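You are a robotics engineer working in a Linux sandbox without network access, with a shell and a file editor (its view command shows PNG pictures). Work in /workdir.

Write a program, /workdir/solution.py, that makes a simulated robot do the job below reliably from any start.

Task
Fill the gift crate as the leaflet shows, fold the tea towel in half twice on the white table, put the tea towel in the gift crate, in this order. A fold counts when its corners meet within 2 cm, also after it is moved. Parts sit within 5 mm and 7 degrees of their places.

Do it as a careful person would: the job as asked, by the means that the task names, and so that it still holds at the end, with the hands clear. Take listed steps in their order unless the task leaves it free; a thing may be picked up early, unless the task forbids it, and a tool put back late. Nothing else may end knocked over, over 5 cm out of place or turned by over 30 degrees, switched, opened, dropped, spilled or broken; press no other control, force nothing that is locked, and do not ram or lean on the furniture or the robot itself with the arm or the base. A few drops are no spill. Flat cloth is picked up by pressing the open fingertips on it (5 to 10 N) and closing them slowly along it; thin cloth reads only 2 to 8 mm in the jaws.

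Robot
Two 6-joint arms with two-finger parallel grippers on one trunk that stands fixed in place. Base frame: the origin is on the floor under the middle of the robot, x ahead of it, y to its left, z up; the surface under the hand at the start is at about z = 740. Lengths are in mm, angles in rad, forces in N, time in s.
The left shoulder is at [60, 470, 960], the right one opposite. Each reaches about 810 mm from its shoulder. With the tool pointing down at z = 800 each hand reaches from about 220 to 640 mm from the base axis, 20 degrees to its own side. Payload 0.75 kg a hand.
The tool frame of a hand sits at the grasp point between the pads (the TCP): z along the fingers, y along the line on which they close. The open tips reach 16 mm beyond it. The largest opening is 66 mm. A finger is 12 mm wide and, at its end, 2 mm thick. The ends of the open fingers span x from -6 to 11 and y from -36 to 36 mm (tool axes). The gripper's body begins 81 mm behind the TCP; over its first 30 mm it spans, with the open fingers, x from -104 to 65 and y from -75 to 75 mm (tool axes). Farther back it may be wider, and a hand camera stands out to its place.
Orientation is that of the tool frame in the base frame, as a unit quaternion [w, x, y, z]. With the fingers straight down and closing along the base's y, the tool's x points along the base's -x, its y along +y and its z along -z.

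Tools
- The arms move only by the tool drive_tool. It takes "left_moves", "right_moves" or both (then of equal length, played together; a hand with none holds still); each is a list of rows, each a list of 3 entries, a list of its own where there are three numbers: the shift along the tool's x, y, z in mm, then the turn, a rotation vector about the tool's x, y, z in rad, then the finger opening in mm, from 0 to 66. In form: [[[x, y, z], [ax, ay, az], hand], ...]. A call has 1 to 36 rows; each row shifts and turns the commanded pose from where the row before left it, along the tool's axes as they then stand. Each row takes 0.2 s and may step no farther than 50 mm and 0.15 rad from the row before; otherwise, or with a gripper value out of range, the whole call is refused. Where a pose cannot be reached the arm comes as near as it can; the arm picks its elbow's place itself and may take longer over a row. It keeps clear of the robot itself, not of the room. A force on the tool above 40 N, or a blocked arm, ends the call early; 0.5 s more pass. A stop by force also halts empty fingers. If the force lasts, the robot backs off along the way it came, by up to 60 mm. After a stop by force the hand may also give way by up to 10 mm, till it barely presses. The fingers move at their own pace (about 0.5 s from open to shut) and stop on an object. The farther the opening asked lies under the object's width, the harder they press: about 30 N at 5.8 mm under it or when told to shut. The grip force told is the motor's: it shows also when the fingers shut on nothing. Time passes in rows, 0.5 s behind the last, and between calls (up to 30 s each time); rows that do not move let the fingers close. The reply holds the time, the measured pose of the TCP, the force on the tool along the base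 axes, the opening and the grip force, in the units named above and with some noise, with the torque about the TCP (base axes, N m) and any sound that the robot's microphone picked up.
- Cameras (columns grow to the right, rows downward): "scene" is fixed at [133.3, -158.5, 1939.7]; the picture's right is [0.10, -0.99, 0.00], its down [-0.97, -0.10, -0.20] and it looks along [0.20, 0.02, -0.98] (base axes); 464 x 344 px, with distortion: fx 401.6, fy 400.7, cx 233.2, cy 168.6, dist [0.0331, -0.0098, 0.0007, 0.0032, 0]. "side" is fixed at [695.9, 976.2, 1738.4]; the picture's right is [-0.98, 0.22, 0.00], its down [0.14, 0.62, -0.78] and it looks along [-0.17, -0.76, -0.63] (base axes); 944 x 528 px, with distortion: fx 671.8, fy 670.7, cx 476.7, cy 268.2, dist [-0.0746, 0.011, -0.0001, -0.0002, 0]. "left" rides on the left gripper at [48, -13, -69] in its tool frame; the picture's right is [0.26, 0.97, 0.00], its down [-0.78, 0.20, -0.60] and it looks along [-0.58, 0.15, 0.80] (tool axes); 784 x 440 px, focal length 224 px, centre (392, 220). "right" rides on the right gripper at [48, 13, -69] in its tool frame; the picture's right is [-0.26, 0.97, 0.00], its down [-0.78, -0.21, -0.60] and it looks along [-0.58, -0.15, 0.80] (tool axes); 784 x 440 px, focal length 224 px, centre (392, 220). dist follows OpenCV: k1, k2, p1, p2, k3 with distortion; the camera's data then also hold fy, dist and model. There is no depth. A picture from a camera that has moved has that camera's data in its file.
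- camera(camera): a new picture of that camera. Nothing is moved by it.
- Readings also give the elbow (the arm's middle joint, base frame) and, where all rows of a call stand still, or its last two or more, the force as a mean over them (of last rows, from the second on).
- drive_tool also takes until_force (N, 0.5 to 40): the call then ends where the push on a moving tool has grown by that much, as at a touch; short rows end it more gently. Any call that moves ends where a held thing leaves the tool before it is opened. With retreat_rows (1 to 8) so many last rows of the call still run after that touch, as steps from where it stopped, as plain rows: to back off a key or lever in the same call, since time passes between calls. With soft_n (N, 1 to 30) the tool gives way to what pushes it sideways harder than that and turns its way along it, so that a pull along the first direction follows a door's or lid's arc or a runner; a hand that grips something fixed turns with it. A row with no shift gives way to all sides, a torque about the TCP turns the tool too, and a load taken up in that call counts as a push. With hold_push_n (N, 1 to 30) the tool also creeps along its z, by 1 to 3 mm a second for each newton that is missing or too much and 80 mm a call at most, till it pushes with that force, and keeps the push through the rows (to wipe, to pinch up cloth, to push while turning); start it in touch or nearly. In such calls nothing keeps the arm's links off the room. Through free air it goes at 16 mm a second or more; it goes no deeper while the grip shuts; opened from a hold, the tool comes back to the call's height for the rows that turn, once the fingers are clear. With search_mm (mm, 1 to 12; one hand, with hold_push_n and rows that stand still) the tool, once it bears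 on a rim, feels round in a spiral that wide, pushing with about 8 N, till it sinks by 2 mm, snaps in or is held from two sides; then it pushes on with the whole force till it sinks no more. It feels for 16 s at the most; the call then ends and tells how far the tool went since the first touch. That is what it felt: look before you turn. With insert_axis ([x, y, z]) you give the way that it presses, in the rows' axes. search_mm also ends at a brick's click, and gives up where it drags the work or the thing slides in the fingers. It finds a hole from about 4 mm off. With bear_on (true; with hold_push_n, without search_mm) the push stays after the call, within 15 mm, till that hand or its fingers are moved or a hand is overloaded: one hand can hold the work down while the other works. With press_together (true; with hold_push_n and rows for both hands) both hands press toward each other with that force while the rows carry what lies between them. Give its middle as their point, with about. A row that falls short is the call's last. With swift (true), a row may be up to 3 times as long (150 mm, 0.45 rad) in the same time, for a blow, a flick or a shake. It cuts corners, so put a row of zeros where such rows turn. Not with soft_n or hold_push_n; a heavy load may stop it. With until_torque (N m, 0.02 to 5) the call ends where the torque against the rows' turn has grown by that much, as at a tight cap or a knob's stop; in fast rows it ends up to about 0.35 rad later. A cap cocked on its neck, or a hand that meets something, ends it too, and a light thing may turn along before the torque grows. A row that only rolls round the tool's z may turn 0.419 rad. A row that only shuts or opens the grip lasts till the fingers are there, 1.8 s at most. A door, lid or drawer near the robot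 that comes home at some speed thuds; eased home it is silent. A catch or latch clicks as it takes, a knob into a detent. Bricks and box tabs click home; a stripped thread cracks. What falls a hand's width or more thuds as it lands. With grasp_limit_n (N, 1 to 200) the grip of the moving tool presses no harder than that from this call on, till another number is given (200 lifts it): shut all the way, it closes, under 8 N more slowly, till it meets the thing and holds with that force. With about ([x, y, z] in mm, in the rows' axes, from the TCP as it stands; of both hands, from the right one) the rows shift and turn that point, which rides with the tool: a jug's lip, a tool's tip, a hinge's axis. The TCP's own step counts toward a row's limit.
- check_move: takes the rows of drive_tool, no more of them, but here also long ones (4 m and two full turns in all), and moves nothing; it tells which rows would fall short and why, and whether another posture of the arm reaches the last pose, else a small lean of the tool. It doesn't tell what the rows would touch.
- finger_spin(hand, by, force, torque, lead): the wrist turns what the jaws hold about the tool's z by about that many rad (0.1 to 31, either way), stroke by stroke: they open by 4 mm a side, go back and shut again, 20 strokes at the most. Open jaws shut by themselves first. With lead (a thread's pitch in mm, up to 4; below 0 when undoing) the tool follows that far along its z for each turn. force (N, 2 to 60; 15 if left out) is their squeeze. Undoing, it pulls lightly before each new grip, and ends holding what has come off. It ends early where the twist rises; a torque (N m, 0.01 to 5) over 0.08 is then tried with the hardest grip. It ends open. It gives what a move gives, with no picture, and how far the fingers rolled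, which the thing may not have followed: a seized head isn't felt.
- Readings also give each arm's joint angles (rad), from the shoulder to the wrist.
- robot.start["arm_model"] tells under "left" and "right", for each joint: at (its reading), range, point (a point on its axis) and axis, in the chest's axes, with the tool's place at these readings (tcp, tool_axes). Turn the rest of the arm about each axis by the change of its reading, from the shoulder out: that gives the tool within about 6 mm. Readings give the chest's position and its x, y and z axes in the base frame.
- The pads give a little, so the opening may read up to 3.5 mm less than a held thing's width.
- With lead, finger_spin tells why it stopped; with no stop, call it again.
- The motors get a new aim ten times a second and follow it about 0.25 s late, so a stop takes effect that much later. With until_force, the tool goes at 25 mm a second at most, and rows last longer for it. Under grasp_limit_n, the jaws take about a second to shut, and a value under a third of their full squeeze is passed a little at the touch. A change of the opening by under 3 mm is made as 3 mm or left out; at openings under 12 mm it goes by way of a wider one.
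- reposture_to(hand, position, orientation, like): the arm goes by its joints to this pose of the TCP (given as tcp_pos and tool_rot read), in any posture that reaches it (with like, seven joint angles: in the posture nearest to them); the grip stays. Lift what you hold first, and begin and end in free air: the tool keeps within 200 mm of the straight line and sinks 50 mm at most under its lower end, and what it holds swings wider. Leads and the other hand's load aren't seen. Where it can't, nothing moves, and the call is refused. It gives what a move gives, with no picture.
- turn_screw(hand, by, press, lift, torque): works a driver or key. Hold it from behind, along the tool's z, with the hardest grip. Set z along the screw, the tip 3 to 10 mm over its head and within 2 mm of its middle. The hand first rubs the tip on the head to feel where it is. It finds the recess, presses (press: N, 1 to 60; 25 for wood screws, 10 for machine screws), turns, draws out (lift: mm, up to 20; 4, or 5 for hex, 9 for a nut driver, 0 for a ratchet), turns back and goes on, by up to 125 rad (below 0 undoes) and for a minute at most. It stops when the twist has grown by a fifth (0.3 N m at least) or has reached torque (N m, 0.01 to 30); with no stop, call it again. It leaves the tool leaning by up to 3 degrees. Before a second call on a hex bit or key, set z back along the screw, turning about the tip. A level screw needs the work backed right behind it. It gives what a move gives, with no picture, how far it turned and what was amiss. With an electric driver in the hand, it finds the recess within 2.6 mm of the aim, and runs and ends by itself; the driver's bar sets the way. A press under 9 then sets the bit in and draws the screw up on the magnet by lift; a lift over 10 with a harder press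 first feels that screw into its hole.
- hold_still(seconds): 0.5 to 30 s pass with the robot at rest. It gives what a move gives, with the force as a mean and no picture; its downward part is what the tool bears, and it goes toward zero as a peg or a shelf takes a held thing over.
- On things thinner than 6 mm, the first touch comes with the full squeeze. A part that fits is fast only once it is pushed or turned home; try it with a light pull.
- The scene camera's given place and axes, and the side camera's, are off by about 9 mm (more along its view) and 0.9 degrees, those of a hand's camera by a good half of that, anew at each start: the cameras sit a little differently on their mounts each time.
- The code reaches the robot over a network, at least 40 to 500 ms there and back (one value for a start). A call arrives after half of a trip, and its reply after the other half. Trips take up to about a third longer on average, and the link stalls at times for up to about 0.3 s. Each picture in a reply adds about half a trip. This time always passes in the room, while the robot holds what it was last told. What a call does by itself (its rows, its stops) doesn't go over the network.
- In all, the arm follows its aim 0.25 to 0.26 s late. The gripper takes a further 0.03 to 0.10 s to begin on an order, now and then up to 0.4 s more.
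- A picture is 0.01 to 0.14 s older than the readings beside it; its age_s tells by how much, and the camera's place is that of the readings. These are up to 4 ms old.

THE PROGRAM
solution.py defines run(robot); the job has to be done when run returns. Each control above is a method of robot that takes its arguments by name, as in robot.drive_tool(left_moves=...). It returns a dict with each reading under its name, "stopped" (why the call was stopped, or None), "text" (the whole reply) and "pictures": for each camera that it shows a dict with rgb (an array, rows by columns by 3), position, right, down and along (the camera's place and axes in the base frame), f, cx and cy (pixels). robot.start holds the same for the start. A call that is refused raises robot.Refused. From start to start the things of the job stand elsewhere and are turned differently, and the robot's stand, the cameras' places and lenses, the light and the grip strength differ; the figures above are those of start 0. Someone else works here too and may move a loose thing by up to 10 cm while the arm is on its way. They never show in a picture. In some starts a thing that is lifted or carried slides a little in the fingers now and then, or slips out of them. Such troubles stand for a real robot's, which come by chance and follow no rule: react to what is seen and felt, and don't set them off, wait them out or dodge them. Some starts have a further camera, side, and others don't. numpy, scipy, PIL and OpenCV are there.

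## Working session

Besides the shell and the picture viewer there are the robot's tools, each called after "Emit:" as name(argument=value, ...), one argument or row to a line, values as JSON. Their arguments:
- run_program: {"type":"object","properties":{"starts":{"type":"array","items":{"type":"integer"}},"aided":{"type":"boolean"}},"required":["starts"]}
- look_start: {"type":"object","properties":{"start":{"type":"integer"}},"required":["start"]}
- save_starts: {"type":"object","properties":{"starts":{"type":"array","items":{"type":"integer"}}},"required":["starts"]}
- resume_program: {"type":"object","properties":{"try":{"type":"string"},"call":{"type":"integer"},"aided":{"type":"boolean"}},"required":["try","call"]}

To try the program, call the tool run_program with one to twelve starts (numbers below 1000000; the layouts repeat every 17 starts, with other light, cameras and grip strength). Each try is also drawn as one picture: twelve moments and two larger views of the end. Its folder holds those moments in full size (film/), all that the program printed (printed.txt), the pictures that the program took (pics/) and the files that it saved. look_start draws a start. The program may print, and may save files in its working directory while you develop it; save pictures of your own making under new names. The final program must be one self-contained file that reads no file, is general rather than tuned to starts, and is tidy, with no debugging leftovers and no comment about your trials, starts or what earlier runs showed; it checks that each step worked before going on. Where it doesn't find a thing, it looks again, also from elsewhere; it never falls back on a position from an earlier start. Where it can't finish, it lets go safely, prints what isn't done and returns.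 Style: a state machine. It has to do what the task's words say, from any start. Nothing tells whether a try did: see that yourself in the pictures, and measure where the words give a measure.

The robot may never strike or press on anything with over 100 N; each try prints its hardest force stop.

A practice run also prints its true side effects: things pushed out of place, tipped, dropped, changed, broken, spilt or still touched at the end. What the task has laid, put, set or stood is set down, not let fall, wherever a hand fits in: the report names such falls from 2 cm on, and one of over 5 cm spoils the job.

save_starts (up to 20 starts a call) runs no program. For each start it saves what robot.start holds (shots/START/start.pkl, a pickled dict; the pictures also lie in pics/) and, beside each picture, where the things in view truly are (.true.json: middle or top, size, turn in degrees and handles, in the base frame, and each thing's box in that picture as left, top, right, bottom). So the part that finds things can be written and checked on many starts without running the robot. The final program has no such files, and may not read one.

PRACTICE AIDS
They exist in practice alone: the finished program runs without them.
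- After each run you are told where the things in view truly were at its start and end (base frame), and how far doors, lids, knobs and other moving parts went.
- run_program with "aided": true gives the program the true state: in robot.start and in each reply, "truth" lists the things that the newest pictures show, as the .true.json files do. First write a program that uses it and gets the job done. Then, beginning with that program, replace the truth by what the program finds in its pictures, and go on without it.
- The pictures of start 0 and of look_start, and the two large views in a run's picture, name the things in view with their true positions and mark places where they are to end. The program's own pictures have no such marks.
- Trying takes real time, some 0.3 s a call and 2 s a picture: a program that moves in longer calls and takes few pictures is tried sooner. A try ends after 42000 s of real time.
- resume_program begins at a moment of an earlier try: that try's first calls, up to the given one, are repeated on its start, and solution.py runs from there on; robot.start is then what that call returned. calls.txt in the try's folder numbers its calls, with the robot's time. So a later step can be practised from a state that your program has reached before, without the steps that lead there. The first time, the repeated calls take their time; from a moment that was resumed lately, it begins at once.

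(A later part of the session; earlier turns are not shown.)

```bash
cd /workdir; sed -n 266,404p src/i_towel.py
```

```text
        def tours(arm, spot):
            for yaw in np.arange(16) * math.pi / 8:
                poses = [touching(arm, place, spot, yaw) for place in track]
                strain = max(map(arm.strain, poses))
                if strain < math.inf and all(clearance(hand(0), T, self.obstacles()) > 14 for T in poses):
                    yield strain, poses
        for (_, left), (_, right) in sorted(itertools.product(*map(tours, self.bench.arms, spots)),
                                            key=lambda pair: pair[0][0] + pair[1][0]):
            if all(clearance(hand(0), A, [(hand(0), B)]) > 24 for A, B in zip(left, right)):
                break
        else:
            raise Trouble("the hands cannot get there")
        steps = {self.left: [(T, 0) for T in left], self.right: [(T, 0) for T in right]}
        dbg('  shove', *[max(arm.strain(T) for T, _ in steps[arm]) for arm in steps], min(clearance(hand(0), A, [(hand(0), B)], 60) for (A, _), (B, _) in zip(*steps.values())))  # DEV
        for arm, stops in steps.items():
            self.bench.go(arm, shifted(stops[0][0], 55 * UP), 0)
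        self.play(*(path.line(steps[path.arm][-1][0], 10).by(50 * UP, 12) for path in self.pressing(steps, 4.0)))
        dbg('SHOVED', *own(), gaps())  # DEV

    def stretch(self, most):
        """Move the hands apart until the cloth holds them back, or are `most` apart. Gives the length between them."""
        def apart(poses):
            return apply(poses[0], NIP) - apply(poses[1], NIP)
        lags = []
        while True:
            told = apart([arm.goal for arm in self.bench.arms])
            span = norm(apart([arm.pose for arm in self.bench.arms]))
            lags.append(norm(told) - span)
            if norm(told) > most - 5 or lags[-1] > min(lags) + 10:
                dbg('  stretch', span, np.round(lags), self.left.force, self.right.force, *own())  # DEV
                return span
            more = min(22, most - norm(told)) / 2
            self.play(*(Path(arm).by(arm.outward * more * unit(told)) for arm in self.bench.arms))

    def facing(self, arm, point, distance, aside, lean):
        """A pose with the fingertips some way before a point in the air, about `aside` from the arm's own way."""
        offers = []
        for turn, more in itertools.product((0, -0.2, 0.2, -0.4, 0.4), (0, -0.15, 0.15, -0.3, 0.3)):
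            way = heading(point - arm.shoulder) - arm.outward * aside + turn
            T = tips_at(point - distance * toward(way), downward(way, lean + more))
            offers.append((arm.strain(T) + 5 * abs(turn) + 5 * abs(more), T))
        return self.choose({arm: offers})[arm]

    def lowest_in(self, arm, guess):
        """The eye of a hand's camera, and the point beside a guess in whose line the towel's lowest corner hangs, or None."""
        view = self.bench.look(arm)
        rows, columns = np.nonzero(self.bench.towel_pixels(view))
        points = view.on_plane(np.c_[columns, rows], guess, at_height(guess - view.eye, 0))
        points = points[np.linalg.norm((points - guess)[:, :2], axis=1) < 150]
        if len(points) < 100:
            return None
        return view.eye, points[np.linalg.norm(points - points[points[:, 2].argmin()], axis=1) < 32].mean(0)

    def catch(self, holder, taker):
        """Take the lowest corner of the hanging towel, found from three sides. Tells whether that worked; None if none is in sight."""
        bench, sights = self.bench, []
        point = at_height(tips(holder), TABLE + 170)
        for distance, rise, aside, lean in ((170, -20, 0, 0.8), (120, -50, -0.55, 0.8), (120, -50, 0.55, 0.8), (60, -8, 0.55, 1.2)):
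            bench.go(taker, self.facing(taker, point + rise * UP, distance, aside, lean), OPEN)
            sights.append(self.lowest_in(taker, point))
            if sights[-1] is None:
                return None if len(sights) == 1 else False
            point, miss = crossing(sights[-3:]) if len(sights) > 1 else (sights[0][1], 0)
            if norm((point - tips(holder))[:2]) > 150 or point[2] < TABLE + 60:
                return False
        dbg('  lowest', point.round(), miss, 'true', (min(own(), key=lambda c: c[2]) - point).round())  # DEV
        T = backed(tips_at(point, taker.goal[:3, :3]), -12)
        if miss > 15 or taker.strain(T) == math.inf:
            return False
        self.play(Path(taker).line(T, 15))
        bench.settle(taker, within=3, tries=1)
        self.play(Path(taker).open(0).wait(1))
        bench.look(taker); dbg('  caught', taker.width, *own())  # DEV
        if taker.width < CLOTH:
            self.play(Path(taker).open(OPEN).line(backed(T, 80), 30))
            return False
        self.yaws[taker] = tool_yaw(T)
        return True


class Folder(Hands):
    def __init__(self, bench):
        super().__init__(bench)
        self.site = None  # the middle of the line on which the corners are to lie, along the table's near edge
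        self.swaps = self.flips = 0  # how often the towel has gone from hand to hand, and from end to end
        self.span = None  # the length of cloth between the hands
        self.corners = None  # the two near corners of the towel where it lies, the left first
        self.pinches = {}  # for each hand that has pinched a flat corner, how
        self.leading = None  # the way from the folded towel's middle to the edge that is held

    def abreast(self, x, y, height, apart=None):
        return [self.site + (x, y + side * (apart or self.span) / 2, height) for side in (1, -1)]

    def farthest(self, x, y):
        """How far, up to x, both hands can go beyond the site."""
        x = min(x, 580 - self.site[0])
        while max(norm((point - arm.shoulder)[:2]) for arm, point in zip(self.bench.arms, self.abreast(x, y, 0))) > 700:
            x -= 10
        return x

    def patch(self, view):
        points = self.bench.towel_points(view)
        if len(points) < 300:
            raise Trouble("the towel is not to be seen")
        return points

    def corner_in(self, view, expected, reach=110.0):
        """The corner that a view shows near an expected one, and whether all around its tip is in sight."""
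        points = self.bench.towel_points(view, near(pose(expected.tip), reach + 12), 1.0)
        if len(points) < 300:
            return expected, False
        found = corner_of(points, -expected.inward)
        around = found.tip + [6 * toward(angle) for angle in range(6)]
        clear = view.shows(around).all() and abs(found.tip - expected.tip).max() < reach
        blur = 1.3 * norm(found.tip - view.eye) / view.focal[0]
        found = found._replace(tip=found.tip + blur * found.inward)
        dbg('  corner', view.arm and view.arm.side, clear, found.tip[:2].round(), round(heading(found.inward) / DEG), round(found.blunt), 'true', (min(own(), key=lambda c: norm(c - found.tip)) - found.tip).round())  # DEV
        return found, clear

    def find_corner(self, arm, corner, reach=110.0):
        """Look closely for the corner that is expected to lie like this one."""
        seen = corner
        for distance in (200, 300, 220):
            view = self.bench.peek(arm, seen.tip, distance, lean=0.2)
            seen, clear = self.corner_in(view, Corner(seen.tip, corner.inward), reach)
            if clear:
                return seen
        raise Trouble("a corner is not to be seen")

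    def choose_site(self):
        """Choose where to fold. Gives how far the crate has to go to the right for that."""
        bench = self.bench
        x, crate = bench.edges[0] + 40, apply(bench.crate, CRATE.points)[:, 1].max()
        others = np.vstack([apply(bench.fixtures[model], model.points) for model in (HOLDER, BLOCK)])[:, :2]

        def cost(y):
            room = np.linalg.norm(others - (x + 130, y), axis=1).min()
            return abs(y) / 100 + 2 * ramp(room, 245, 195) ** 2 + 20 * ramp(room, 200, 100) + (crate > y - 215)
        y = min(range(-110, 90, 10), key=cost)
```

```bash
cd /workdir; cat src/j_job.py; cat exp/dev.py; cat exp/full.py; cat exp/res.py; cat exp/logger.py
```

```text
# --------------------------------------------------------------------------
# The state machine
# --------------------------------------------------------------------------

class Job:
    def __init__(self, robot):
        self.bench = Bench(robot)
        self.packer, self.folder = Packer(self.bench), Folder(self.bench)
        self.state = State.SURVEY
        self.mishaps = collections.Counter()
        self.crate_place = None  # where the crate belongs while it stands aside
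        self.stowed = False

    def steps(self):
        """For each state, its step and the state that follows a mishap in it."""
        packer, folder = self.packer, self.folder
        return {
            State.SURVEY: (packer.survey, State.SURVEY),
            State.NEXT_PART: (packer.next_part, State.RESCUE_PART),
            State.FIND_PART: (packer.find_part, State.RESCUE_PART),
            State.PICK: (packer.pick, State.RESCUE_PART),
            State.CARRY: (packer.carry, State.RESCUE_PART),
            State.HAND_OVER: (packer.hand_over, State.RESCUE_PART),
            State.SET_ASIDE: (packer.set_aside, State.RESCUE_PART),
            State.PLACE: (packer.place, State.RESCUE_PART),
            State.CHECK_PART: (packer.check_part, State.RESCUE_PART),
            State.RESCUE_PART: (packer.rescue_part, State.RESCUE_PART),
            State.MAKE_ROOM: (self.make_room, State.MAKE_ROOM),
            State.LIFT_TOWEL: (folder.lift_towel, State.RESCUE_TOWEL),
            State.TAKE_DIAGONAL: (folder.take_diagonal, State.RESCUE_TOWEL),
            State.TAKE_EDGE: (folder.take_edge, State.RESCUE_TOWEL),
            State.SPREAD: (folder.spread, State.RESCUE_TOWEL),
            State.TAKE_END: (folder.take_end, State.RESCUE_TOWEL),
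            State.FIRST_FOLD: (folder.first_fold, State.RESCUE_TOWEL),
            State.TURN_TOWEL: (folder.turn_towel, State.RESCUE_TOWEL),
            State.SECOND_FOLD: (folder.second_fold, State.RESCUE_TOWEL),
            State.TAKE_FOLDED: (folder.take_folded, State.RESCUE_TOWEL),
            State.STOW: (folder.stow, State.RESCUE_TOWEL),
            State.RESCUE_TOWEL: (folder.rescue_towel, State.RESCUE_TOWEL),
            State.INSPECT: (self.inspect, State.RESCUE_TOWEL),
            State.RETURN_CRATE: (self.return_crate, State.RETURN_CRATE),
        }

    def make_room(self):
        """Slide the crate aside if the towel needs its place."""
        bench = self.bench
        bench.follow_crate()
        shift, place = self.folder.choose_site(), bench.crate[:3, 3]
        if shift:
            self.crate_place = place if self.crate_place is None else self.crate_place
            self.packer.slide_crate(place - shift * EY)
        return State.LIFT_TOWEL

    def return_crate(self):
        if self.crate_place is not None:
            self.packer.slide_crate(self.crate_place)
        self.crate_place = None
        self.bench.park()
        return State.DONE

    def inspect(self):
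        """See that the towel lies within the crate."""
        bench = self.bench
        bench.park()
        points = apply(inv(bench.crate), bench.towel_points(bench.look(), z=TABLE + 20))
        dbg('inspect', len(points), points.min(0), points.max(0), [seat_err(p) for p in bench.parts])  # DEV
        self.stowed = True
        return State.RETURN_CRATE

    def give_up(self, reason):
        """Set down what the hands hold, and tell what is left to do."""
        bench, packer = self.bench, self.packer
        for part in filter(None, map(bench.load, bench.arms)):
            with contextlib.suppress(Trouble):
                packer.put_away(part)
        with contextlib.suppress(Trouble):
            if self.folder.yaws:
                self.folder.rescue_towel()
        with contextlib.suppress(Trouble):
            self.return_crate()
        undone = [f"the {part.name} is not in its place" for part in bench.parts if not part.packed]
        undone += ["the towel is not folded and in the crate"] * (not self.stowed)
        undone += ["the crate is not back in its place"] * (self.crate_place is not None)
        print(f"Stopped, because {reason}. Not done: {'; '.join(undone)}.")

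    def run(self):
        while self.state is not State.DONE:
            step, fallback = self.steps()[self.state]
            checkpoint(self)  # DEV
            try:
                self.state = step()
            except (Trouble, self.bench.robot.Refused) as trouble:
                dbg('TROUBLE', self.state.name, trouble); [self.bench.look(a) for a in (*self.bench.arms, None)]  # DEV
                self.mishaps[fallback, self.packer.part] += 1
                self.mishaps[fallback, self.packer.part] += 2 * (fallback is State.RESCUE_TOWEL)  # DEV
                if self.mishaps[fallback, self.packer.part] > 5:
                    self.give_up(f"in step {self.state.name} {trouble}")
                    return
                self.state = fallback
        print("The crate is filled, and the folded towel lies in it.")


def run(robot):
    Job(robot).run()

NAMES = {'red jar': 'rhubarb sauce jar', 'purple jar': 'chia jam jar', 'yellow jar': 'maple syrup jar', 'green jar': 'chutney jar', 'divider': 'crate divider', 'spoon': 'jam spoon', 'dipper': 'syrup dipper'}
def g6(g): return np.r_[g[:3], g[3:] / DEG].round(1)
def gs(g): return '%s/%d/w%d' % (apply(g.tool, TIP).round(), round(math.acos(-g.tool[2, 2]) / DEG), g.width)
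def err(part, T):
    t = LOG.truth.get(NAMES.get(part.name))
    if not t: return '--'
    return np.r_[apply(T, part.model.high * UP / 2) - t['centre'], wrap(heading(T[:3, 0]) / DEG - t['yaw'], 180) * (part.turns is TWOFOLD), math.acos(min(1, T[2, 2])) / DEG, t['tilt']].round(1)
def seat_err(part):
    t, c = LOG.truth.get(NAMES.get(part.name)), LOG.truth.get('gift crate')
    if not t: return '--'
    C = level(at_height(c['centre'], 740), c['yaw'] * DEG)
    return np.r_[apply(inv(C @ part.home), t['centre']) - part.model.high * UP / 2, wrap(t['yaw'] - c['yaw'], 180), t['tilt']].round(1)
def rel_err(b, part, T):
    t, c = LOG.truth.get(NAMES.get(part.name)), LOG.truth.get('gift crate')
    if not t: return '--'
    return (apply(inv(b.crate) @ T, part.model.high * UP / 2) - apply(inv(level(at_height(c['centre'], 740), c['yaw'] * DEG)), t['centre'])).round(1)
def own(): return np.array(LOG.truth['tea towel']['own_corners'])
def gaps(): C = own(); return [int(norm(C[i] - C[j])) for i, j in ((0, 3), (1, 2), (0, 1), (2, 3), (0, 2), (1, 3))]
def checkpoint(job):
    "save what is needed to resume"
    b = job.bench
    dbg('==', job.state.name)
    d = dict(state=job.state.name, err=[o.error for o in (b.scene, b.left, b.right)], seat=[a.seat for a in b.arms],
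             arm=[(a.command, a.opening, a.aim, a.trim, a.play) for a in b.arms], crate=b.crate if CRATE in b.marks else None,
             fix=list(b.fixtures.values()), crate_place=job.crate_place, heap=b.heap and b.heap.parts[0], edges=b.edges,
             parts=[dict(p.__dict__, model=None, grips=None, turns=None, arm=p.arm and p.arm.side, grip=p.grip and p.grips.index(p.grip)) for p in b.parts],
             part=job.packer.part and job.packer.part.name,
             folder={k: [tuple(c) for c in v] if k == 'corners' and v else v for k, v in job.folder.__dict__.items() if k not in ('bench', 'left', 'right', 'yaws', 'pinches')}, pinches={a.side: tuple(y) for a, y in job.folder.pinches.items()}, yaws={a.side: y for a, y in job.folder.yaws.items()})
    _cps[LOG.n] = d; _pk.dump(_cps, open('cp.pkl', 'wb'))
_cps = {}
def restore(robot, run, n):
    d = _pk.load(open('/workdir/runs/%s/cp.pkl' % run, 'rb'))[n]
    now = robot.start
    first = _pk.load(open('/workdir/shots/0/start.pkl', 'rb'))
    robot.start = first; job = Job(robot); b = job.bench; robot.start = dict(now, pictures=now.get('pictures') or {})
    b.survey = Survey()
    for o, e, s in zip((b.scene, b.left, b.right), d['err'], (SCENE_SPREAD, ARM_SPREAD, ARM_SPREAD)):
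        o.error = e; b.survey.register(o, s); b.survey.add([o], lambda x, e=e, s=s: (x - e) / s * 30)
    for a, s, c in zip(b.arms, d['seat'], d['arm']):
        a.read(now if 'left_tcp_pos' in now else robot.hold_still(seconds=0.5)); a.seat = s; a.command, a.opening, a.aim, a.trim, a.play = c
    b.marks[CRATE] = m = b.survey.landmark(d['crate']); b.survey.add([m], lambda e: e / vec(.5, .5, .003))
    b.fixtures = dict(zip((HOLDER, LEAFLET, BLOCK), d['fix'] + [d['parts'][-1]['pose']])); b.heap = None if d['heap'] is None else Solid(d['heap']); b.edges = d['edges']
    for p, q in zip(b.parts, d['parts']):
        p.__dict__.update({k: v for k, v in q.items() if k in ('pose', 'last', 'in_hand', 'packed', 'home')})
        p.arm = q['arm'] and getattr(b, q['arm']); p.grip = None if q['grip'] is None else p.grips[min(q['grip'], len(p.grips) - 1)]
        if p.name == d['part']: job.packer.part = p
    job.folder.__dict__.update(d['folder']); job.folder.yaws = {getattr(b, k): v for k, v in d['yaws'].items()}
    job.folder.corners = [Corner(*c) for c in d['folder'].get('corners') or []]
    job.folder.pinches = {getattr(b, k): Pinch(*v) for k, v in d.get('pinches', {}).items()}
    for (k, (T, w)), p in zip(sorted(d.get('grips', {}).items()), FLAT_PINCHES):
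        job.folder.pinches[getattr(b, k)] = p._replace(point=vec(1, 1, 0) * (6 + w / 2) - p.away * w / 2, opening=w)
    job.state = State[d['state']]; job.crate_place = d.get('crate_place')
    return job
def guarded(f):
    try: f()
    except Exception as e:
        import traceback; dbg(traceback.format_exc()); print(repr(e)[:200])
def auto_restore(robot):
    import glob
    now = robot.start
    for fn in sorted(glob.glob('/workdir/runs/0[2-9]*/cp.pkl')):
        try: cps = _pk.load(open(fn, 'rb'))
        except Exception: continue
        f = open(fn.replace('cp.pkl', 'log.pkl'), 'rb'); last = hit = None
        while True:
            try: n, name, kw, r, t = _pk.load(f)
            except Exception: break
            last = r if 'left_tcp_pos' in r else last
            if n in cps and abs(last['time_s'] - now.get('time_s', last['time_s'])) < 4:
                if 'left_tcp_pos' not in now: now = robot.start = robot.hold_still(seconds=0.5)
                if all(norm(np.subtract(last[k], now[k])) < 1.2 for k in ('left_tcp_pos', 'right_tcp_pos')):
                    hit = n
        if hit is not None: dbg('restored', fn, hit); job = restore(robot, fn.split('/')[-2], hit); job.bench.look(); return job
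FILM = 0
def film(f, paths):
    "play a pinch in pieces, with pictures"
    if FILM and len(paths[0].rows) > 9:
        for k in (-5, -2):
            heads = []
            for p in paths: h = copy.copy(p); h.rows, p.rows = p.rows[:k], p.rows[k:]; heads.append(h)
            f.play(*heads); [f.bench.look(p.arm) for p in paths]; dbg('   film', *[(p.arm.width, tips(p.arm).round(1), round(p.arm.force[2])) for p in paths], *own())
def side_view():
    with contextlib.suppress(Exception): LOG.camera(camera='side')
def more(*a): pass
def portrait(f, four):
    "close pictures of the stacked corners"
    b = f.bench
    if not hasattr(LOG, 'n'): return
    C = own(); middle = np.mean(LOG.truth['tea towel']['corners'], 0)
    with contextlib.suppress(Trouble):
        arm = b.right if middle[1] < -60 else b.left
        b.peek(arm, at_height(middle, 745), 270, 0, -0.1)
        if four:
            b.peek(arm, C.mean(0), 150, 0, 0); b.peek(arm, C.mean(0), 170, -0.9 * arm.outward, 0.5); b.peek(arm, C.mean(0), 170, 0.9 * arm.outward, 0.5)
        b.move(b.aside(arm))
    dbg('  portrait')

import os
DROP = {121: 'divider', 127: 'spoon', 131: 'dipper'}.get(int((os.getcwd().split('start') + ['0'])[1] or 0))
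_take = Packer.take
def take(self, part, arm, grip, T):
    global DROP
    _take(self, part, arm, grip, T)
    if part.name == DROP:
        DROP = None; b = self.bench
        b.move(Path(arm).by(vec(-30, -70 * arm.outward, 10))); b.move(Path(arm).open(30).wait(3).open(0).wait(1)); dbg('DROPPED')
Packer.take = take
_give_up = Job.give_up
def run(robot):
    def go():
        job = Job(robot)
        def give_up(reason):
            dbg('GIVE UP', reason)
            p = job.packer.part
            if p is None or job.state is State.SURVEY: return _give_up(job, reason)
            with contextlib.suppress(Trouble):
                if p.arm: job.packer.put_away(p)
            p.arm, p.packed, job.state = None, True, State.NEXT_PART; job.run()
        job.give_up = give_up
        job.run()
    guarded(go)

def run(robot):
    guarded(lambda: auto_restore(robot).run())

import pickle as _pk, time as _time
np.set_printoptions(precision=2, suppress=True, linewidth=200)
class _Log:
    def __init__(s, robot):
        s._r = robot; s.start = robot.start; s.Refused = robot.Refused; s.n = 0
        s.f = open('log.pkl', 'wb'); s.t0 = _time.time(); s.truth = {}; s.now = 0
        import os; os.makedirs('im', exist_ok=True)
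        s._put('start', {}, robot.start)
    def _put(s, name, kw, r):
        d = dict(r); d['pictures'] = {}
        s.now = r.get('time_s', s.now)
        for t in r.get('truth') or []: s.truth[t['name'] + ('_top' if 'top' in t else '')] = t
        for c, p in (r.get('pictures') or {}).items():
            fn = 'im/%03d_%s.png' % (s.n, c); cv2.imwrite(fn, np.ascontiguousarray(p['rgb'][..., ::-1]))
            d['pictures'][c] = dict(p, rgb=fn)
        _pk.dump((s.n, name, kw, d, _time.time() - s.t0), s.f); s.f.flush()
    def __getattr__(s, name):
        def call(**kw):
            r = getattr(s._r, name)(**kw); s.n += 1; s._put(name, kw, r); return r
        return call
_run = run
def run(robot):
    global LOG
    LOG = _Log(robot); print('began', _time.strftime('%H:%M:%S'))
    try: _run(LOG)
    finally: print('ended', _time.strftime('%H:%M:%S'), 'real', round(_time.time() - LOG.t0), 'cpu', round(_time.process_time()), 'sim', LOG.now)
_dbg = None
def dbg(*a):
    global _dbg
    if _dbg is None: _dbg = open('dbg.txt', 'w')
    print('[%d %.0fs]' % (LOG.n, LOG.now), *[round(float(x), 2) if isinstance(x, (float, np.floating)) else x for x in a], file=_dbg, flush=True)
_views = []
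_look = Rig.look
def _look2(self, arm=None, alone=False):
    v = _look(self, arm, alone); v.n = LOG.n
    _views.append((LOG.n, v.placed, v.owner, v.T.copy(), np.packbits(v.hidden > 0), None if arm is None else arm.pose)); return v
Rig.look = _look2
_run2 = run
def run(robot):
    try: _run2(robot)
    finally: _pk.dump({n: (pl(o.error), T, h, P) for n, pl, o, T, h, P in _views}, open('views.pkl', 'wb'))
```

```bash
cd /workdir; cat src/a_geom.py src/c_arm.py src/d_rig.py
```

```text
import collections
import contextlib
import copy
import enum
import functools
import itertools
import math
import re

import cv2
import numpy as np
from scipy import ndimage
from scipy.interpolate import CubicHermiteSpline
from scipy.optimize import least_squares
from scipy.spatial import ConvexHull
from scipy.spatial.transform import Rotation

cv2.setNumThreads(1)

# --------------------------------------------------------------------------
# Geometry. Poses are 4x4 matrices, lengths mm, angles rad.
# --------------------------------------------------------------------------

DEG = math.pi / 180
EX, EY, UP = np.eye(3)
TOOL_DOWN = np.diag([-1.0, 1.0, -1.0])


def vec(*v):
    return np.array(v, float)


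def norm(v):
    return float(np.linalg.norm(v))


def unit(v):
    v = np.asarray(v, float)
    return v / (np.linalg.norm(v, axis=-1, keepdims=True) + 1e-12)


def wrap(angle, period=2 * math.pi):
    return (angle + period / 2) % period - period / 2


def ramp(x, zero, one):
    return np.clip((x - zero) / (one - zero), 0, 1)


def heading(v):
    return math.atan2(v[1], v[0])


def toward(angle):
    return vec(math.cos(angle), math.sin(angle), 0)


def at_height(p, z):
    return vec(p[0], p[1], z)


def rot(v):
    return cv2.Rodrigues(np.asarray(v, float))[0]


def rotvec(R):
    return Rotation.from_matrix(R).as_rotvec()


def pose(p=(0, 0, 0), R=np.eye(3)):
    T = np.eye(4)
    T[:3, :3], T[:3, 3] = R, p
    return T


def level(p, yaw=0.0):
    return pose(p, rot(yaw * UP))


def twist(x):
    return pose(x[:3], rot(x[3:6]))


def inv(T):
    return pose(-T[:3, :3].T @ T[:3, 3], T[:3, :3].T)


def apply(T, points):
    return np.asarray(points, float) @ T[:3, :3].T + T[:3, 3]


def shifted(T, d):
    return pose(T[:3, 3] + d, T[:3, :3])


def nudged(T, x):
    """T shifted by x[:3] and turned about its own origin by x[3:], both in base axes."""
    return pose(T[:3, 3] + x[:3], rot(x[3:6]) @ T[:3, :3])


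def gap(A, B):
    """The nudge that takes A to B."""
    return np.r_[B[:3, 3] - A[:3, 3], rotvec(B[:3, :3] @ A[:3, :3].T)]


def downward(yaw, lean=0.0, lean_to=None):
    """Tool axes: fingers down, camera looking toward yaw, tips leaning toward lean_to."""
    lean_to = yaw if lean_to is None else lean_to
    return rot(-lean * toward(lean_to + math.pi / 2)) @ rot(yaw * UP) @ TOOL_DOWN


def tool_yaw(T):
    """The yaw that `downward` takes to give these axes."""
    R = T[:3, :3] @ TOOL_DOWN
    return math.atan2(R[1, 0] - R[0, 1], R[0, 0] + R[1, 1])


def box(lo, hi):
    return np.array(list(itertools.product(*zip(lo, hi))), float)


def cylinder(radius, low, high, sides=16):
    ring = [radius * (1 + 3.3 / sides ** 2) * toward(2 * math.pi * i / sides) for i in range(sides)]
    return np.array([p + z * UP for z in (low, high) for p in ring])


def ellipsoid(radii, height):
    rings = [cylinder(math.cos(a), math.sin(a), -math.sin(a), 12) for a in vec(11, 33, 55, 77) * DEG]
    return np.vstack(rings) * radii + height * UP


def pieces(a, b, length):
    """The line from a to b cut into short edges, as an array (n, 2, 3)."""
    a, b = np.asarray(a, float), np.asarray(b, float)
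    p = np.linspace(a, b, max(1, round(norm(b - a) / length)) + 1)
    return np.stack([p[:-1], p[1:]], 1)


class Solid:
    """Convex parts, each given by its corners."""

    def __init__(self, *parts):
        self.parts = [np.asarray(part, float) for part in parts]
        self.planes, self.ridges, self.flanks = [], [], []
        for part in self.parts:
            hull = ConvexHull(part)
            bends = [(i, j, k) for (i, k), j in np.ndenumerate(hull.neighbors)
                     if i < j and hull.equations[i, :3] @ hull.equations[j, :3] < 0.9999]
            self.planes.append(np.unique(hull.equations.round(4), axis=0))
            self.ridges.append(np.array([part[np.delete(hull.simplices[i], k)] for i, _, k in bends]))
            self.flanks.append(np.array([hull.equations[[i, j]] for i, j, _ in bends]))
        points = np.vstack(self.parts + [pieces(a, b, max(9, norm(b - a) / 30))[:, 0] for a, b in np.concatenate(self.ridges)])
        self.points = points[np.unique((points / 4).round(), axis=0, return_index=True)[1]]
        self.low, self.high = points.min(0), points.max(0)

    def silhouette(self, index, eye):
        """The edges that bound a part as seen from the eye, each with the part on its left."""
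        facing = self.flanks[index] @ np.r_[eye, 1] > 0
        edges = self.ridges[index][facing[:, 0] != facing[:, 1]]
        side = np.cross(edges[:, 0] - eye, edges[:, 1] - eye) @ (self.parts[index].mean(0) - eye)
        return np.where(side[:, None, None] < 0, edges, edges[:, ::-1])

    def distance(self, points, far):
        """How near some points come, up to `far`; below zero where they are inside."""
        points = points[((points > self.low - abs(far)) & (points < self.high + abs(far))).all(1)]
        if not len(points):
            return far
        return min(far, *((planes[:, :3] @ points.T + planes[:, 3:]).max(0).min() for planes in self.planes))


def clearance(solid, T, others, far=30.0):
    """The gap between a solid at T and other solids with their poses, up to `far`."""
    for other, place in others:
        relative = inv(place) @ T
        points = apply(relative, solid.points)
        if (points.min(0) < other.high + abs(far)).all() and (points.max(0) > other.low - abs(far)).all():
            far = solid.distance(apply(inv(relative), other.points), other.distance(points, far))
    return far


# --------------------------------------------------------------------------
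# The arms: kinematics, shape, and the error between reading and true pose
# --------------------------------------------------------------------------

OPEN = 66.0
TIP = vec(3, 0, 16)  # middle of the fingertips in the tool frame
FLANGE = np.array([[0.0, 0, 1], [0, 1, 0], [-1, 0, 0]])

# One finger in the tool frame, y counted from its pad: straight edges and convex parts.
FINGER_EDGES = [((-2.1, 0.33, 14.7), (-23.6, 6.3, -44.7)), ((7.0, 0.1, 17.95), (-0.2, 0.0, 17.7)),
                ((14.9, 14.75, -12.0), (8.9, 2.35, 17.2)), ((8.0, 2.2, -21.9), (11.3, 4.2, -39.6)),
                ((11.5, 5.9, -50.95), (2.0, 6.2, -50.75))]
FINGER_PARTS = [
    [(8, 0, 18), (-1, 0, 18), (9, 2, 17), (-1, 2, 17), (15, 15, -12), (-12, 15, -12),
     (19, 4, -37), (20, 24, -37), (-26, 7, -50), (-26, 25, -50)],
    [(x, y, z) for x, z in ((20, -36), (28, -44), (30, -50), (19, -80), (-26, -50), (-26, -80)) for y in (5, 27)]]
# The rest of the hand: rail, housing, camera and wrist.
PALM_PARTS = [box((-32, -75, -111), (24, 75, -81)),
              [(x, y, z) for x, z in ((-104, -97), (-114, -119), (-68, -138), (-32, -134), (-32, -108))
               for y in (-25, 25)],
              box((24, -22, -92), (65, 22, -68)), box((-38, -38, -220), (38, 38, -111))]

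# Joint zeros, place and tilt of the arm's foot, and the camera's seat: how far each may be off.
ARM_SPREAD = np.r_[vec(0.8, 0.7, 0.7, 2.5, 1.8, 2.5) * DEG, 7, 7, 7, vec(0.15, 0.15) * DEG,
                   3.5, 3.5, 3.5, vec(0.35, 0.35, 0.35) * DEG]
# How far each joint trails its command, and what a stretched arm adds to that.
FRICTION = vec(2.4, 4.0, 6.6, 3.0, 4.0, 1.8) / 1000
STRETCH_FRICTION = vec(0, 9.7, 0, 0, 0, 0) / 1000
STRETCH_SAG = vec(0, 17, 11, 0, 0, 0) / 1000


class Arm:
    def __init__(self, side, start):
        model = start["arm_model"][side]
        self.side = side
        self.outward = 1 if side == "left" else -1
        self.signs = vec(-self.outward, 1, 1, -self.outward, 1, -self.outward)
        points = np.array(model["point"])
        self.shoulder = points[1] + start["chest position"]
        self.upper, self.fore = norm(points[3] - points[1]), norm(points[5] - points[3])
        self.length = norm(model["tcp"] - points[5])
        self.limits = np.delete(np.array(model["range"]), 2, 0)
        at = np.delete(model["at"], 2) * self.signs
        elbow = points[3] - points[1]
        self.crook = math.atan2(elbow @ toward(at[0]), elbow[2]) - at[1]
        self.error = np.zeros(len(ARM_SPREAD))
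        self.read(start)
        self.seat = inv(self.reading) @ camera_pose(start["pictures"][side])
        self.opening = min(self.width, OPEN)
        self.rest()

    def rest(self):
        """Take it that the arm is told to stay where it is."""
        self.command, self.aim = self.reading, self.solve(self.reading)
        self.trim, self.play = np.zeros(6), np.zeros(6)

    def read(self, reply):
        w, x, y, z = reply[self.side + "_tool_rot"]
        self.reading = pose(reply[self.side + "_tcp_pos"], Rotation.from_quat([x, y, z, w]).as_matrix())
        self.joints = np.delete(reply[self.side + "_joint angles"], 2) * self.signs
        self.force = np.array(reply[self.side + "_force"])
        self.width, self.grasp = reply[self.side + "_width"], reply[self.side + "_grasp_force"]

    def links(self, q):
        """Elbow, wrist and tool pose for joint angles."""
        R = rot(q[0] * UP)
        elbow = self.shoulder + R @ rot((q[1] + self.crook) * EY)[:, 2] * self.upper
        R = R @ rot((q[1] + q[2] - math.pi / 2) * EY)
        wrist = elbow + R[:, 0] * self.fore
        R = R @ rot(q[3] * EX) @ rot(q[4] * EY)
        return elbow, wrist, pose(wrist + R[:, 0] * self.length, R @ rot(q[5] * EX) @ FLANGE)

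    def solve(self, T):
        """Joint angles for a tool pose as it is read, or for the nearest one in reach."""
        w = T[:3, 3] - T[:3, 2] * self.length - self.shoulder
        d, rise = min(max(norm(w), 100), self.upper + self.fore - 1), math.asin(w[2] / norm(w))
        lift = rise + math.acos((self.upper ** 2 + d * d - self.fore ** 2) / (2 * self.upper * d))
        pitch = math.acos((self.fore ** 2 + d * d - self.upper ** 2) / (2 * self.fore * d)) - rise
        M = (rot(heading(w) * UP) @ rot(pitch * EY)).T @ T[:3, :3] @ FLANGE.T
        return vec(heading(w), math.pi / 2 - lift - self.crook, pitch + lift + self.crook,
                   math.atan2(M[1, 0], -M[2, 0]), math.acos(min(1, M[0, 0])), math.atan2(M[0, 1], M[0, 2]))

    def foot(self, error):
        return pose(self.shoulder) @ twist(np.r_[error[6:11], 0]) @ pose(-self.shoulder)

    def deviation(self, q, error):
        """The motion that takes the pose read at these joint angles to the true one."""
        return self.foot(error) @ self.links(q + error[:6])[2] @ inv(self.links(q)[2])

    def joints_for(self, T):
        """The joint readings with which the tool is truly at T."""
        return self.solve(inv(self.foot(self.error)) @ T) - self.error[:6]

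    def pose_at(self, q):
        return self.foot(self.error) @ self.links(q + self.error[:6])[2]

    def strain(self, T):
        """How awkward it is to hold the tool at T; infinite where it is out of easy reach."""
        spare = self.upper + self.fore - norm(T[:3, 3] - T[:3, 2] * self.length - self.shoulder - self.error[6:9])
        if not 8 < spare < 470:
            return math.inf
        q = self.joints_for(T)
        if q[4] < 0.22 or (q < self.limits[:, 0] + 0.04).any() or (q > self.limits[:, 1] - 0.04).any():
            return math.inf
        return 3 * ramp(spare, 90, 8) ** 2 + 2 * ramp(q[4], 0.7, 0.22) ** 2 + (q[3] / 2) ** 2 + (q[5] / 3) ** 4

    def between(self, A, B, step, eased=False):
        """Poses after A up to B, about `step` mm apart, with the joints turning evenly and no hump on the way."""
        q0, q1 = self.joints_for(A), self.joints_for(B)

        def at(s):
            T = self.pose_at(q0 + (q1 - q0) * s)
            return shifted(T, (A[2, 3] + (B[2, 3] - A[2, 3]) * s - T[2, 3]) * UP)
        track = [at(s) for s in np.linspace(0, 1, 7)]
        effort = 6 * max(max(norm(g[:3]), 300 * norm(g[3:])) for g in map(gap, track, track[1:]))
        pace = np.ones(math.ceil(effort / step + 0.01))
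        pace = np.r_[0.4, pace, 0.4] if eased else pace
        return [at(s) for s in pace.cumsum() / pace.sum()]

    @property
    def pose(self):
        return self.deviation(self.joints, self.error) @ self.reading

    @property
    def goal(self):
        """The true pose that the arm was last sent to."""
        return self.pose_at(self.aim)

    @property
    def camera(self):
        return nudged(self.seat, self.error[11:])

    def parts(self):
        """Convex parts of the whole arm as it stands."""
        elbow, wrist, _ = self.links(self.joints)
        cube, T = box((-36,) * 3, (36,) * 3), self.pose
        return ([apply(T, part) for part in fingers(FINGER_PARTS, self.width) + PALM_PARTS]
                + [np.vstack([elbow + cube, end + cube]) for end in (wrist, self.shoulder)])


def fingers(shapes, width):
    """Shapes of one finger, placed for both fingers at an opening."""
    return [(np.array(shape) + EY * width / 2) * (1, side, 1) for side in (-1, 1) for shape in shapes]


@functools.lru_cache(None)
def hand(opening):
    return Solid(*fingers(FINGER_PARTS, opening), *PALM_PARTS)


class Path:
    """Rows for one arm, given as true poses. Each joint is led by as much as its friction holds it back."""

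    def __init__(self, arm):
        self.arm, self.rows = arm, []
        self.end, self.opening = arm.goal, arm.opening
        self.trim, self.play, self.wanted = arm.trim, arm.play, arm.aim + arm.trim

    def add(self, T):
        arm = self.arm
        aim = arm.joints_for(T)
        self.play = np.clip(self.play + (aim + self.trim - self.wanted) / 0.0008, -1, 1)
        self.end, self.wanted = T, aim + self.trim
        stretch = norm((T[:3, 3] - 100 * T[:3, 2] - arm.shoulder)[:2]) / 500
        lead = self.play * (FRICTION + stretch * STRETCH_FRICTION) - stretch * STRETCH_SAG
        self.rows.append((arm.links(self.wanted + lead)[2], self.opening, aim, self.trim, self.play))
        return self

    def correct(self, gain=1.0, height=True):
        """Make up for what the arm stands off its goal; with height false, only sideways."""
        arm = self.arm
        goal = arm.goal if height else pose(at_height(arm.goal[:3, 3], arm.pose[2, 3]), arm.goal[:3, :3])
        self.trim = np.clip(self.trim + gain * (arm.joints_for(goal) - arm.joints_for(arm.pose)), -0.05, 0.05)
        return self

    def open(self, opening):
        """Set the opening for the rows that follow."""
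        self.opening = float(np.clip(opening, 0, OPEN))
        return self

    def wait(self, rows):
        for _ in range(rows):
            self.add(self.end)
        return self

    def line(self, T, step=40.0, rows=None):
        """Straight to T, at most `step` mm a row. A correction fades on the way."""
        first, way = self.end, gap(self.end, T)
        rows = rows or math.ceil(max(norm(way[:3]) / step, norm(way[3:]) / min(0.13, step / 150), 1))
        for i in range(rows):
            self.trim = self.trim * (1 - 0.8 * ramp(norm(way[:3]), 70, 130)) ** (1 / rows)
            self.add(nudged(first, way * (i + 1) / rows))
        return self

    def glide(self, T, point, rows):
        """To T with a point of the tool going straight, and the joints turning about evenly."""
        q0, q1, begin, end = *map(self.arm.joints_for, (self.end, T)), apply(self.end, point), apply(T, point)
        for s in np.arange(1, rows + 1) / rows:
            turned = self.arm.pose_at(q0 + (q1 - q0) * s)
            self.trim = self.trim * (1 - 0.8 * ramp(norm(end - begin), 70, 130)) ** (1 / rows)
            self.add(shifted(turned, begin + (end - begin) * s - apply(turned, point)))
        return self

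    def by(self, d, step=40.0):
        return self.line(shifted(self.end, d), step)

    def swing(self, T, step=100.0):
        """To T with all joints turning evenly."""
        track, trim = self.arm.between(self.end, T, step, eased=True), self.trim
        for i, place in enumerate(track, 1):
            self.trim = trim * (1 - i / len(track))
            self.add(place)
        return self


# --------------------------------------------------------------------------
# Calibration while working: every sighting of a standing thing ties the cameras together
# --------------------------------------------------------------------------

SCENE_SPREAD = np.r_[6, 6, 10, vec(0.6, 0.6, 0.6) * DEG]
SIGHTING_NOISE = np.r_[0.6, 0.6, 0.6, vec(0.15, 0.15, 0.15) * DEG]


class Unknown:
    def __init__(self, size):
        self.error = np.zeros(size)


class Landmark(Unknown):
    """A thing that stands level and still."""

    def __init__(self, place, yaw):
        super().__init__(3)
        self.first, self.turn = level(place, yaw), pose()

    def placed(self, error):
        return nudged(self.first, vec(error[0], error[1], 0, 0, 0, error[2]))

    @property
    def pose(self):
        return self.placed(self.error) @ self.turn


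class Survey:
    """Least squares over the `error` of all that is registered."""

    def __init__(self):
        self.slots, self.spread, self.facts = {}, np.zeros(0), []

    def register(self, owner, spread):
        self.slots[owner] = np.arange(len(spread)) + len(self.spread)
        self.spread = np.r_[self.spread, spread]
        return owner

    def landmark(self, T, z=TABLE):
        return self.register(Landmark(at_height(T[:3, 3], z), heading(T[:3, 0])), (60, 60, 0.3))

    def add(self, owners, residual):
        """Add a fact: residual(*errors of the owners) should be zero, with unit variance."""
        self.facts.append({"owners": owners, "residual": residual, "at": None})
        for _ in range(3):
            self.solve()

    def linearise(self, fact, index, x):
        cuts = np.cumsum([len(owner.error) for owner in fact["owners"]])[:-1]
        values = [fact["residual"](*np.split(y * self.spread[index], cuts))
                  for y in np.vstack([x, x + 1e-3 * np.eye(len(x))])]
        fact.update(at=x, value=values[0], slope=(np.array(values[1:]) - values[0]).T / 1e-3)

    def solve(self):
        x = np.concatenate([owner.error for owner in self.slots]) / self.spread
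        normal, pull = np.eye(len(x)), -x
        for fact in self.facts:
            index = np.concatenate([self.slots[owner] for owner in fact["owners"]])
            fresh = fact["at"] is None
            if fresh or abs(x[index] - fact["at"]).max() > 0.4:
                self.linearise(fact, index, x[index])
            miss = fact["value"] + fact["slope"] @ (x[index] - fact["at"])
            weight = 0.1 if fresh else 1 / (1 + miss @ miss / 25)
            normal[np.ix_(index, index)] += weight * fact["slope"].T @ fact["slope"]
            pull[index] -= weight * fact["slope"].T @ miss
        x = (x + np.linalg.solve(normal, pull)) * self.spread
        for owner, index in self.slots.items():
            owner.error = x[index]


def whitener(info, vague, noise):
    """The matrix that scales a miss to unit variance; the rows of `noise` are further errors of a fit."""
    covariance = np.linalg.inv(info + np.diag(vague ** -2.0)) + noise.T @ noise
    return np.linalg.inv(np.linalg.cholesky(covariance))


# --------------------------------------------------------------------------
# The robot: moving and looking in true coordinates
# --------------------------------------------------------------------------

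class Trouble(Exception):
    """A step did not work."""


class Rig:
    def __init__(self, robot):
        self.robot = robot
        self.survey, self.tints = Survey(), collections.defaultdict(list)
        self.left, self.right = self.arms = [Arm(side, robot.start) for side in ("left", "right")]
        self.scene = self.survey.register(Unknown(6), SCENE_SPREAD)
        for arm in self.arms:
            self.survey.register(arm, ARM_SPREAD)
            self.anchor(arm)
            self.seat_camera(self.view(arm, robot.start["pictures"][arm.side]), 1.0)

    def anchor(self, arm):
        """The fingertips lie within some millimetres of where they are read."""
        q, tip = arm.joints, arm.reading[:3, 3]
        self.survey.add([arm], lambda error: (apply(arm.deviation(q, error), tip) - tip) / 5)

    def seat_camera(self, view, scale=0.3):
        """Learn from the fingers in a picture how the hand's camera sits."""
        arm = view.arm
        seat = arm.camera
        outline = np.concatenate([pieces(a, b, 5) for a, b in FINGER_EDGES])
        one, other = fingers([outline], arm.width)
        edges = np.concatenate([one, other[:, ::-1]])
        fit = EdgeFit(View(view.picture, seat), lambda x: apply(seat @ inv(nudged(seat, x)), edges),
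                      LIGHTER, ARM_SPREAD[11:] * scale, contrast=0.1)
        if fit.share > 0.5:
            found = nudged(seat, fit.x)
            scaled = whitener(3 * fit.info, 10 * ARM_SPREAD[11:], np.diag(0.03 * ARM_SPREAD[11:]))
            self.survey.add([arm], lambda error: scaled @ gap(found, nudged(arm.seat, error[11:])))

    def view(self, arm, picture, alone=False):
        view = View(picture, tints=self.tints[arm])
        told = view.T
        view.arm, view.picture = arm, picture
        if arm is None:
            view.owner, view.placed = self.scene, lambda error: nudged(told, error)
        else:
            q, reading = arm.joints, told @ inv(arm.seat)
            view.owner = arm
            view.placed = lambda error: arm.deviation(q, error) @ reading @ nudged(arm.seat, error[11:])
            arm.reading = reading
        view.T = view.placed(view.owner.error)
        for other in [arm] if alone else self.arms:
            view.hidden |= view.cover(other.parts()[:4 if other is arm else None], 1 if arm is None else 2)
        return view

    def look(self, arm=None, alone=False):
        """A new picture from an arm's camera, or from the scene camera; `alone` if the other arm hides nothing."""
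        name = "scene" if arm is None else arm.side
        return self.view(arm, self.robot.camera(camera=name)["pictures"][name], alone)

    def sighted(self, view, mark, fit):
        """Tell the survey that a rigid fit in this view shows the landmark."""
        blur = np.r_[(fit.pose[:3, 3] - view.eye) * 0.8 / fit.size, 0, 0, 0]
        scaled = whitener(fit.info, np.r_[50, 50, 50, 0.3, 0.3, 0.3], np.vstack([np.diag(SIGHTING_NOISE), blur]))
        quarters = round(heading((inv(mark.first) @ fit.pose)[:3, 0]) / (math.pi / 2))
        before, after = inv(fit.pivot) @ view.T, level((0, 0, 0), quarters * math.pi / 2) @ inv(fit.pose) @ fit.pivot
        placed = view.placed

        def residual(camera_error, mark_error):
            return scaled @ gap(np.eye(4), before @ inv(placed(camera_error)) @ mark.placed(mark_error) @ after)
        self.survey.add([view.owner, mark], residual)
        corrected = view.placed(view.owner.error)
        fit.pose, view.T = corrected @ inv(view.T) @ fit.pose, corrected

    def run(self, *paths, **options):
        """Play paths together. Returns None, or why they were stopped; the paths then keep the rows that are left."""
        paths = [path for path in paths if path.rows]
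        total = max((len(path.rows) for path in paths), default=0)
        for first in range(0, total, 36):
            moves, swift, states = {}, False, {}
            for path in paths:
                rows = [path.rows[min(i, len(path.rows) - 1)] for i in range(first, min(first + 36, total))]
                steps = [inv(before) @ row[0] for before, row in zip([path.arm.command] + [row[0] for row in rows], rows)]
                steps = [(step[:3, 3], rotvec(step[:3, :3])) for step in steps]
                swift |= any(norm(shift) > 49.9 or norm(turn) > 0.149 for shift, turn in steps)
                moves[path.arm.side + "_moves"] = [[np.round(shift, 4).tolist(), np.round(turn, 6).tolist(), row[1]]
                                                   for (shift, turn), row in zip(steps, rows)]
                states[path.arm] = rows[-1]
            reply = self.robot.drive_tool(**moves, **options, **({"swift": True} if swift else {}))
            for arm, state in states.items():
                arm.command, arm.opening, arm.aim, arm.trim, arm.play = state
            for arm in self.arms:
                arm.read(reply)
            if reply["stopped"]:
                dbg('STOP', reply["stopped"])  # DEV
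                row = re.search(r"row (\d+)", reply["stopped"])
                for path in paths:
                    path.arm.rest()
                    path.rows = path.rows[first + (int(row[1]) - 1 if row else 36):] or path.rows[-1:]
                return reply["stopped"]
            if "out of reach" in reply["text"]:
                dbg('STOP', re.search(".*out of reach.*", reply["text"])[0])  # DEV
                for path in paths:
                    path.arm.rest()
                    with contextlib.suppress(self.robot.Refused):
                        self.align(path.arm)
                if any(norm(gap(path.end, path.arm.pose)[:3]) > 20 for path in paths):
                    return "it is out of reach"
        return None

    def align(self, arm):
        """Send the arm to where it is by an absolute pose, so that its commanded pose is known."""
        x, y, z, w = Rotation.from_matrix(arm.reading[:3, :3]).as_quat()
        like = np.insert(arm.joints * arm.signs, 2, 0)
        reply = self.robot.reposture_to(hand=arm.side, position=arm.reading[:3, 3].tolist(),
                                        orientation=[w, x, y, z], like=like.tolist())
        arm.rest()
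        arm.read(reply)

    def settle(self, *arms, within=1.5, tries=2):
        """Make up for sag and friction until the arms stand at their goals."""
        for _ in range(tries):
            dbg('   off', *[g6(gap(arm.goal, arm.pose)) for arm in arms])  # DEV
            astray = [arm for arm in arms if norm(gap(arm.pose, arm.goal) * (1, 1, 0.5, 50, 50, 100)) > within]
            if not astray:
                return
            self.move(*(Path(arm).correct().wait(1) for arm in astray))

    def move(self, *paths, **options):
        stopped = self.run(*paths, **options)
        if stopped:
            raise Trouble(stopped)
```

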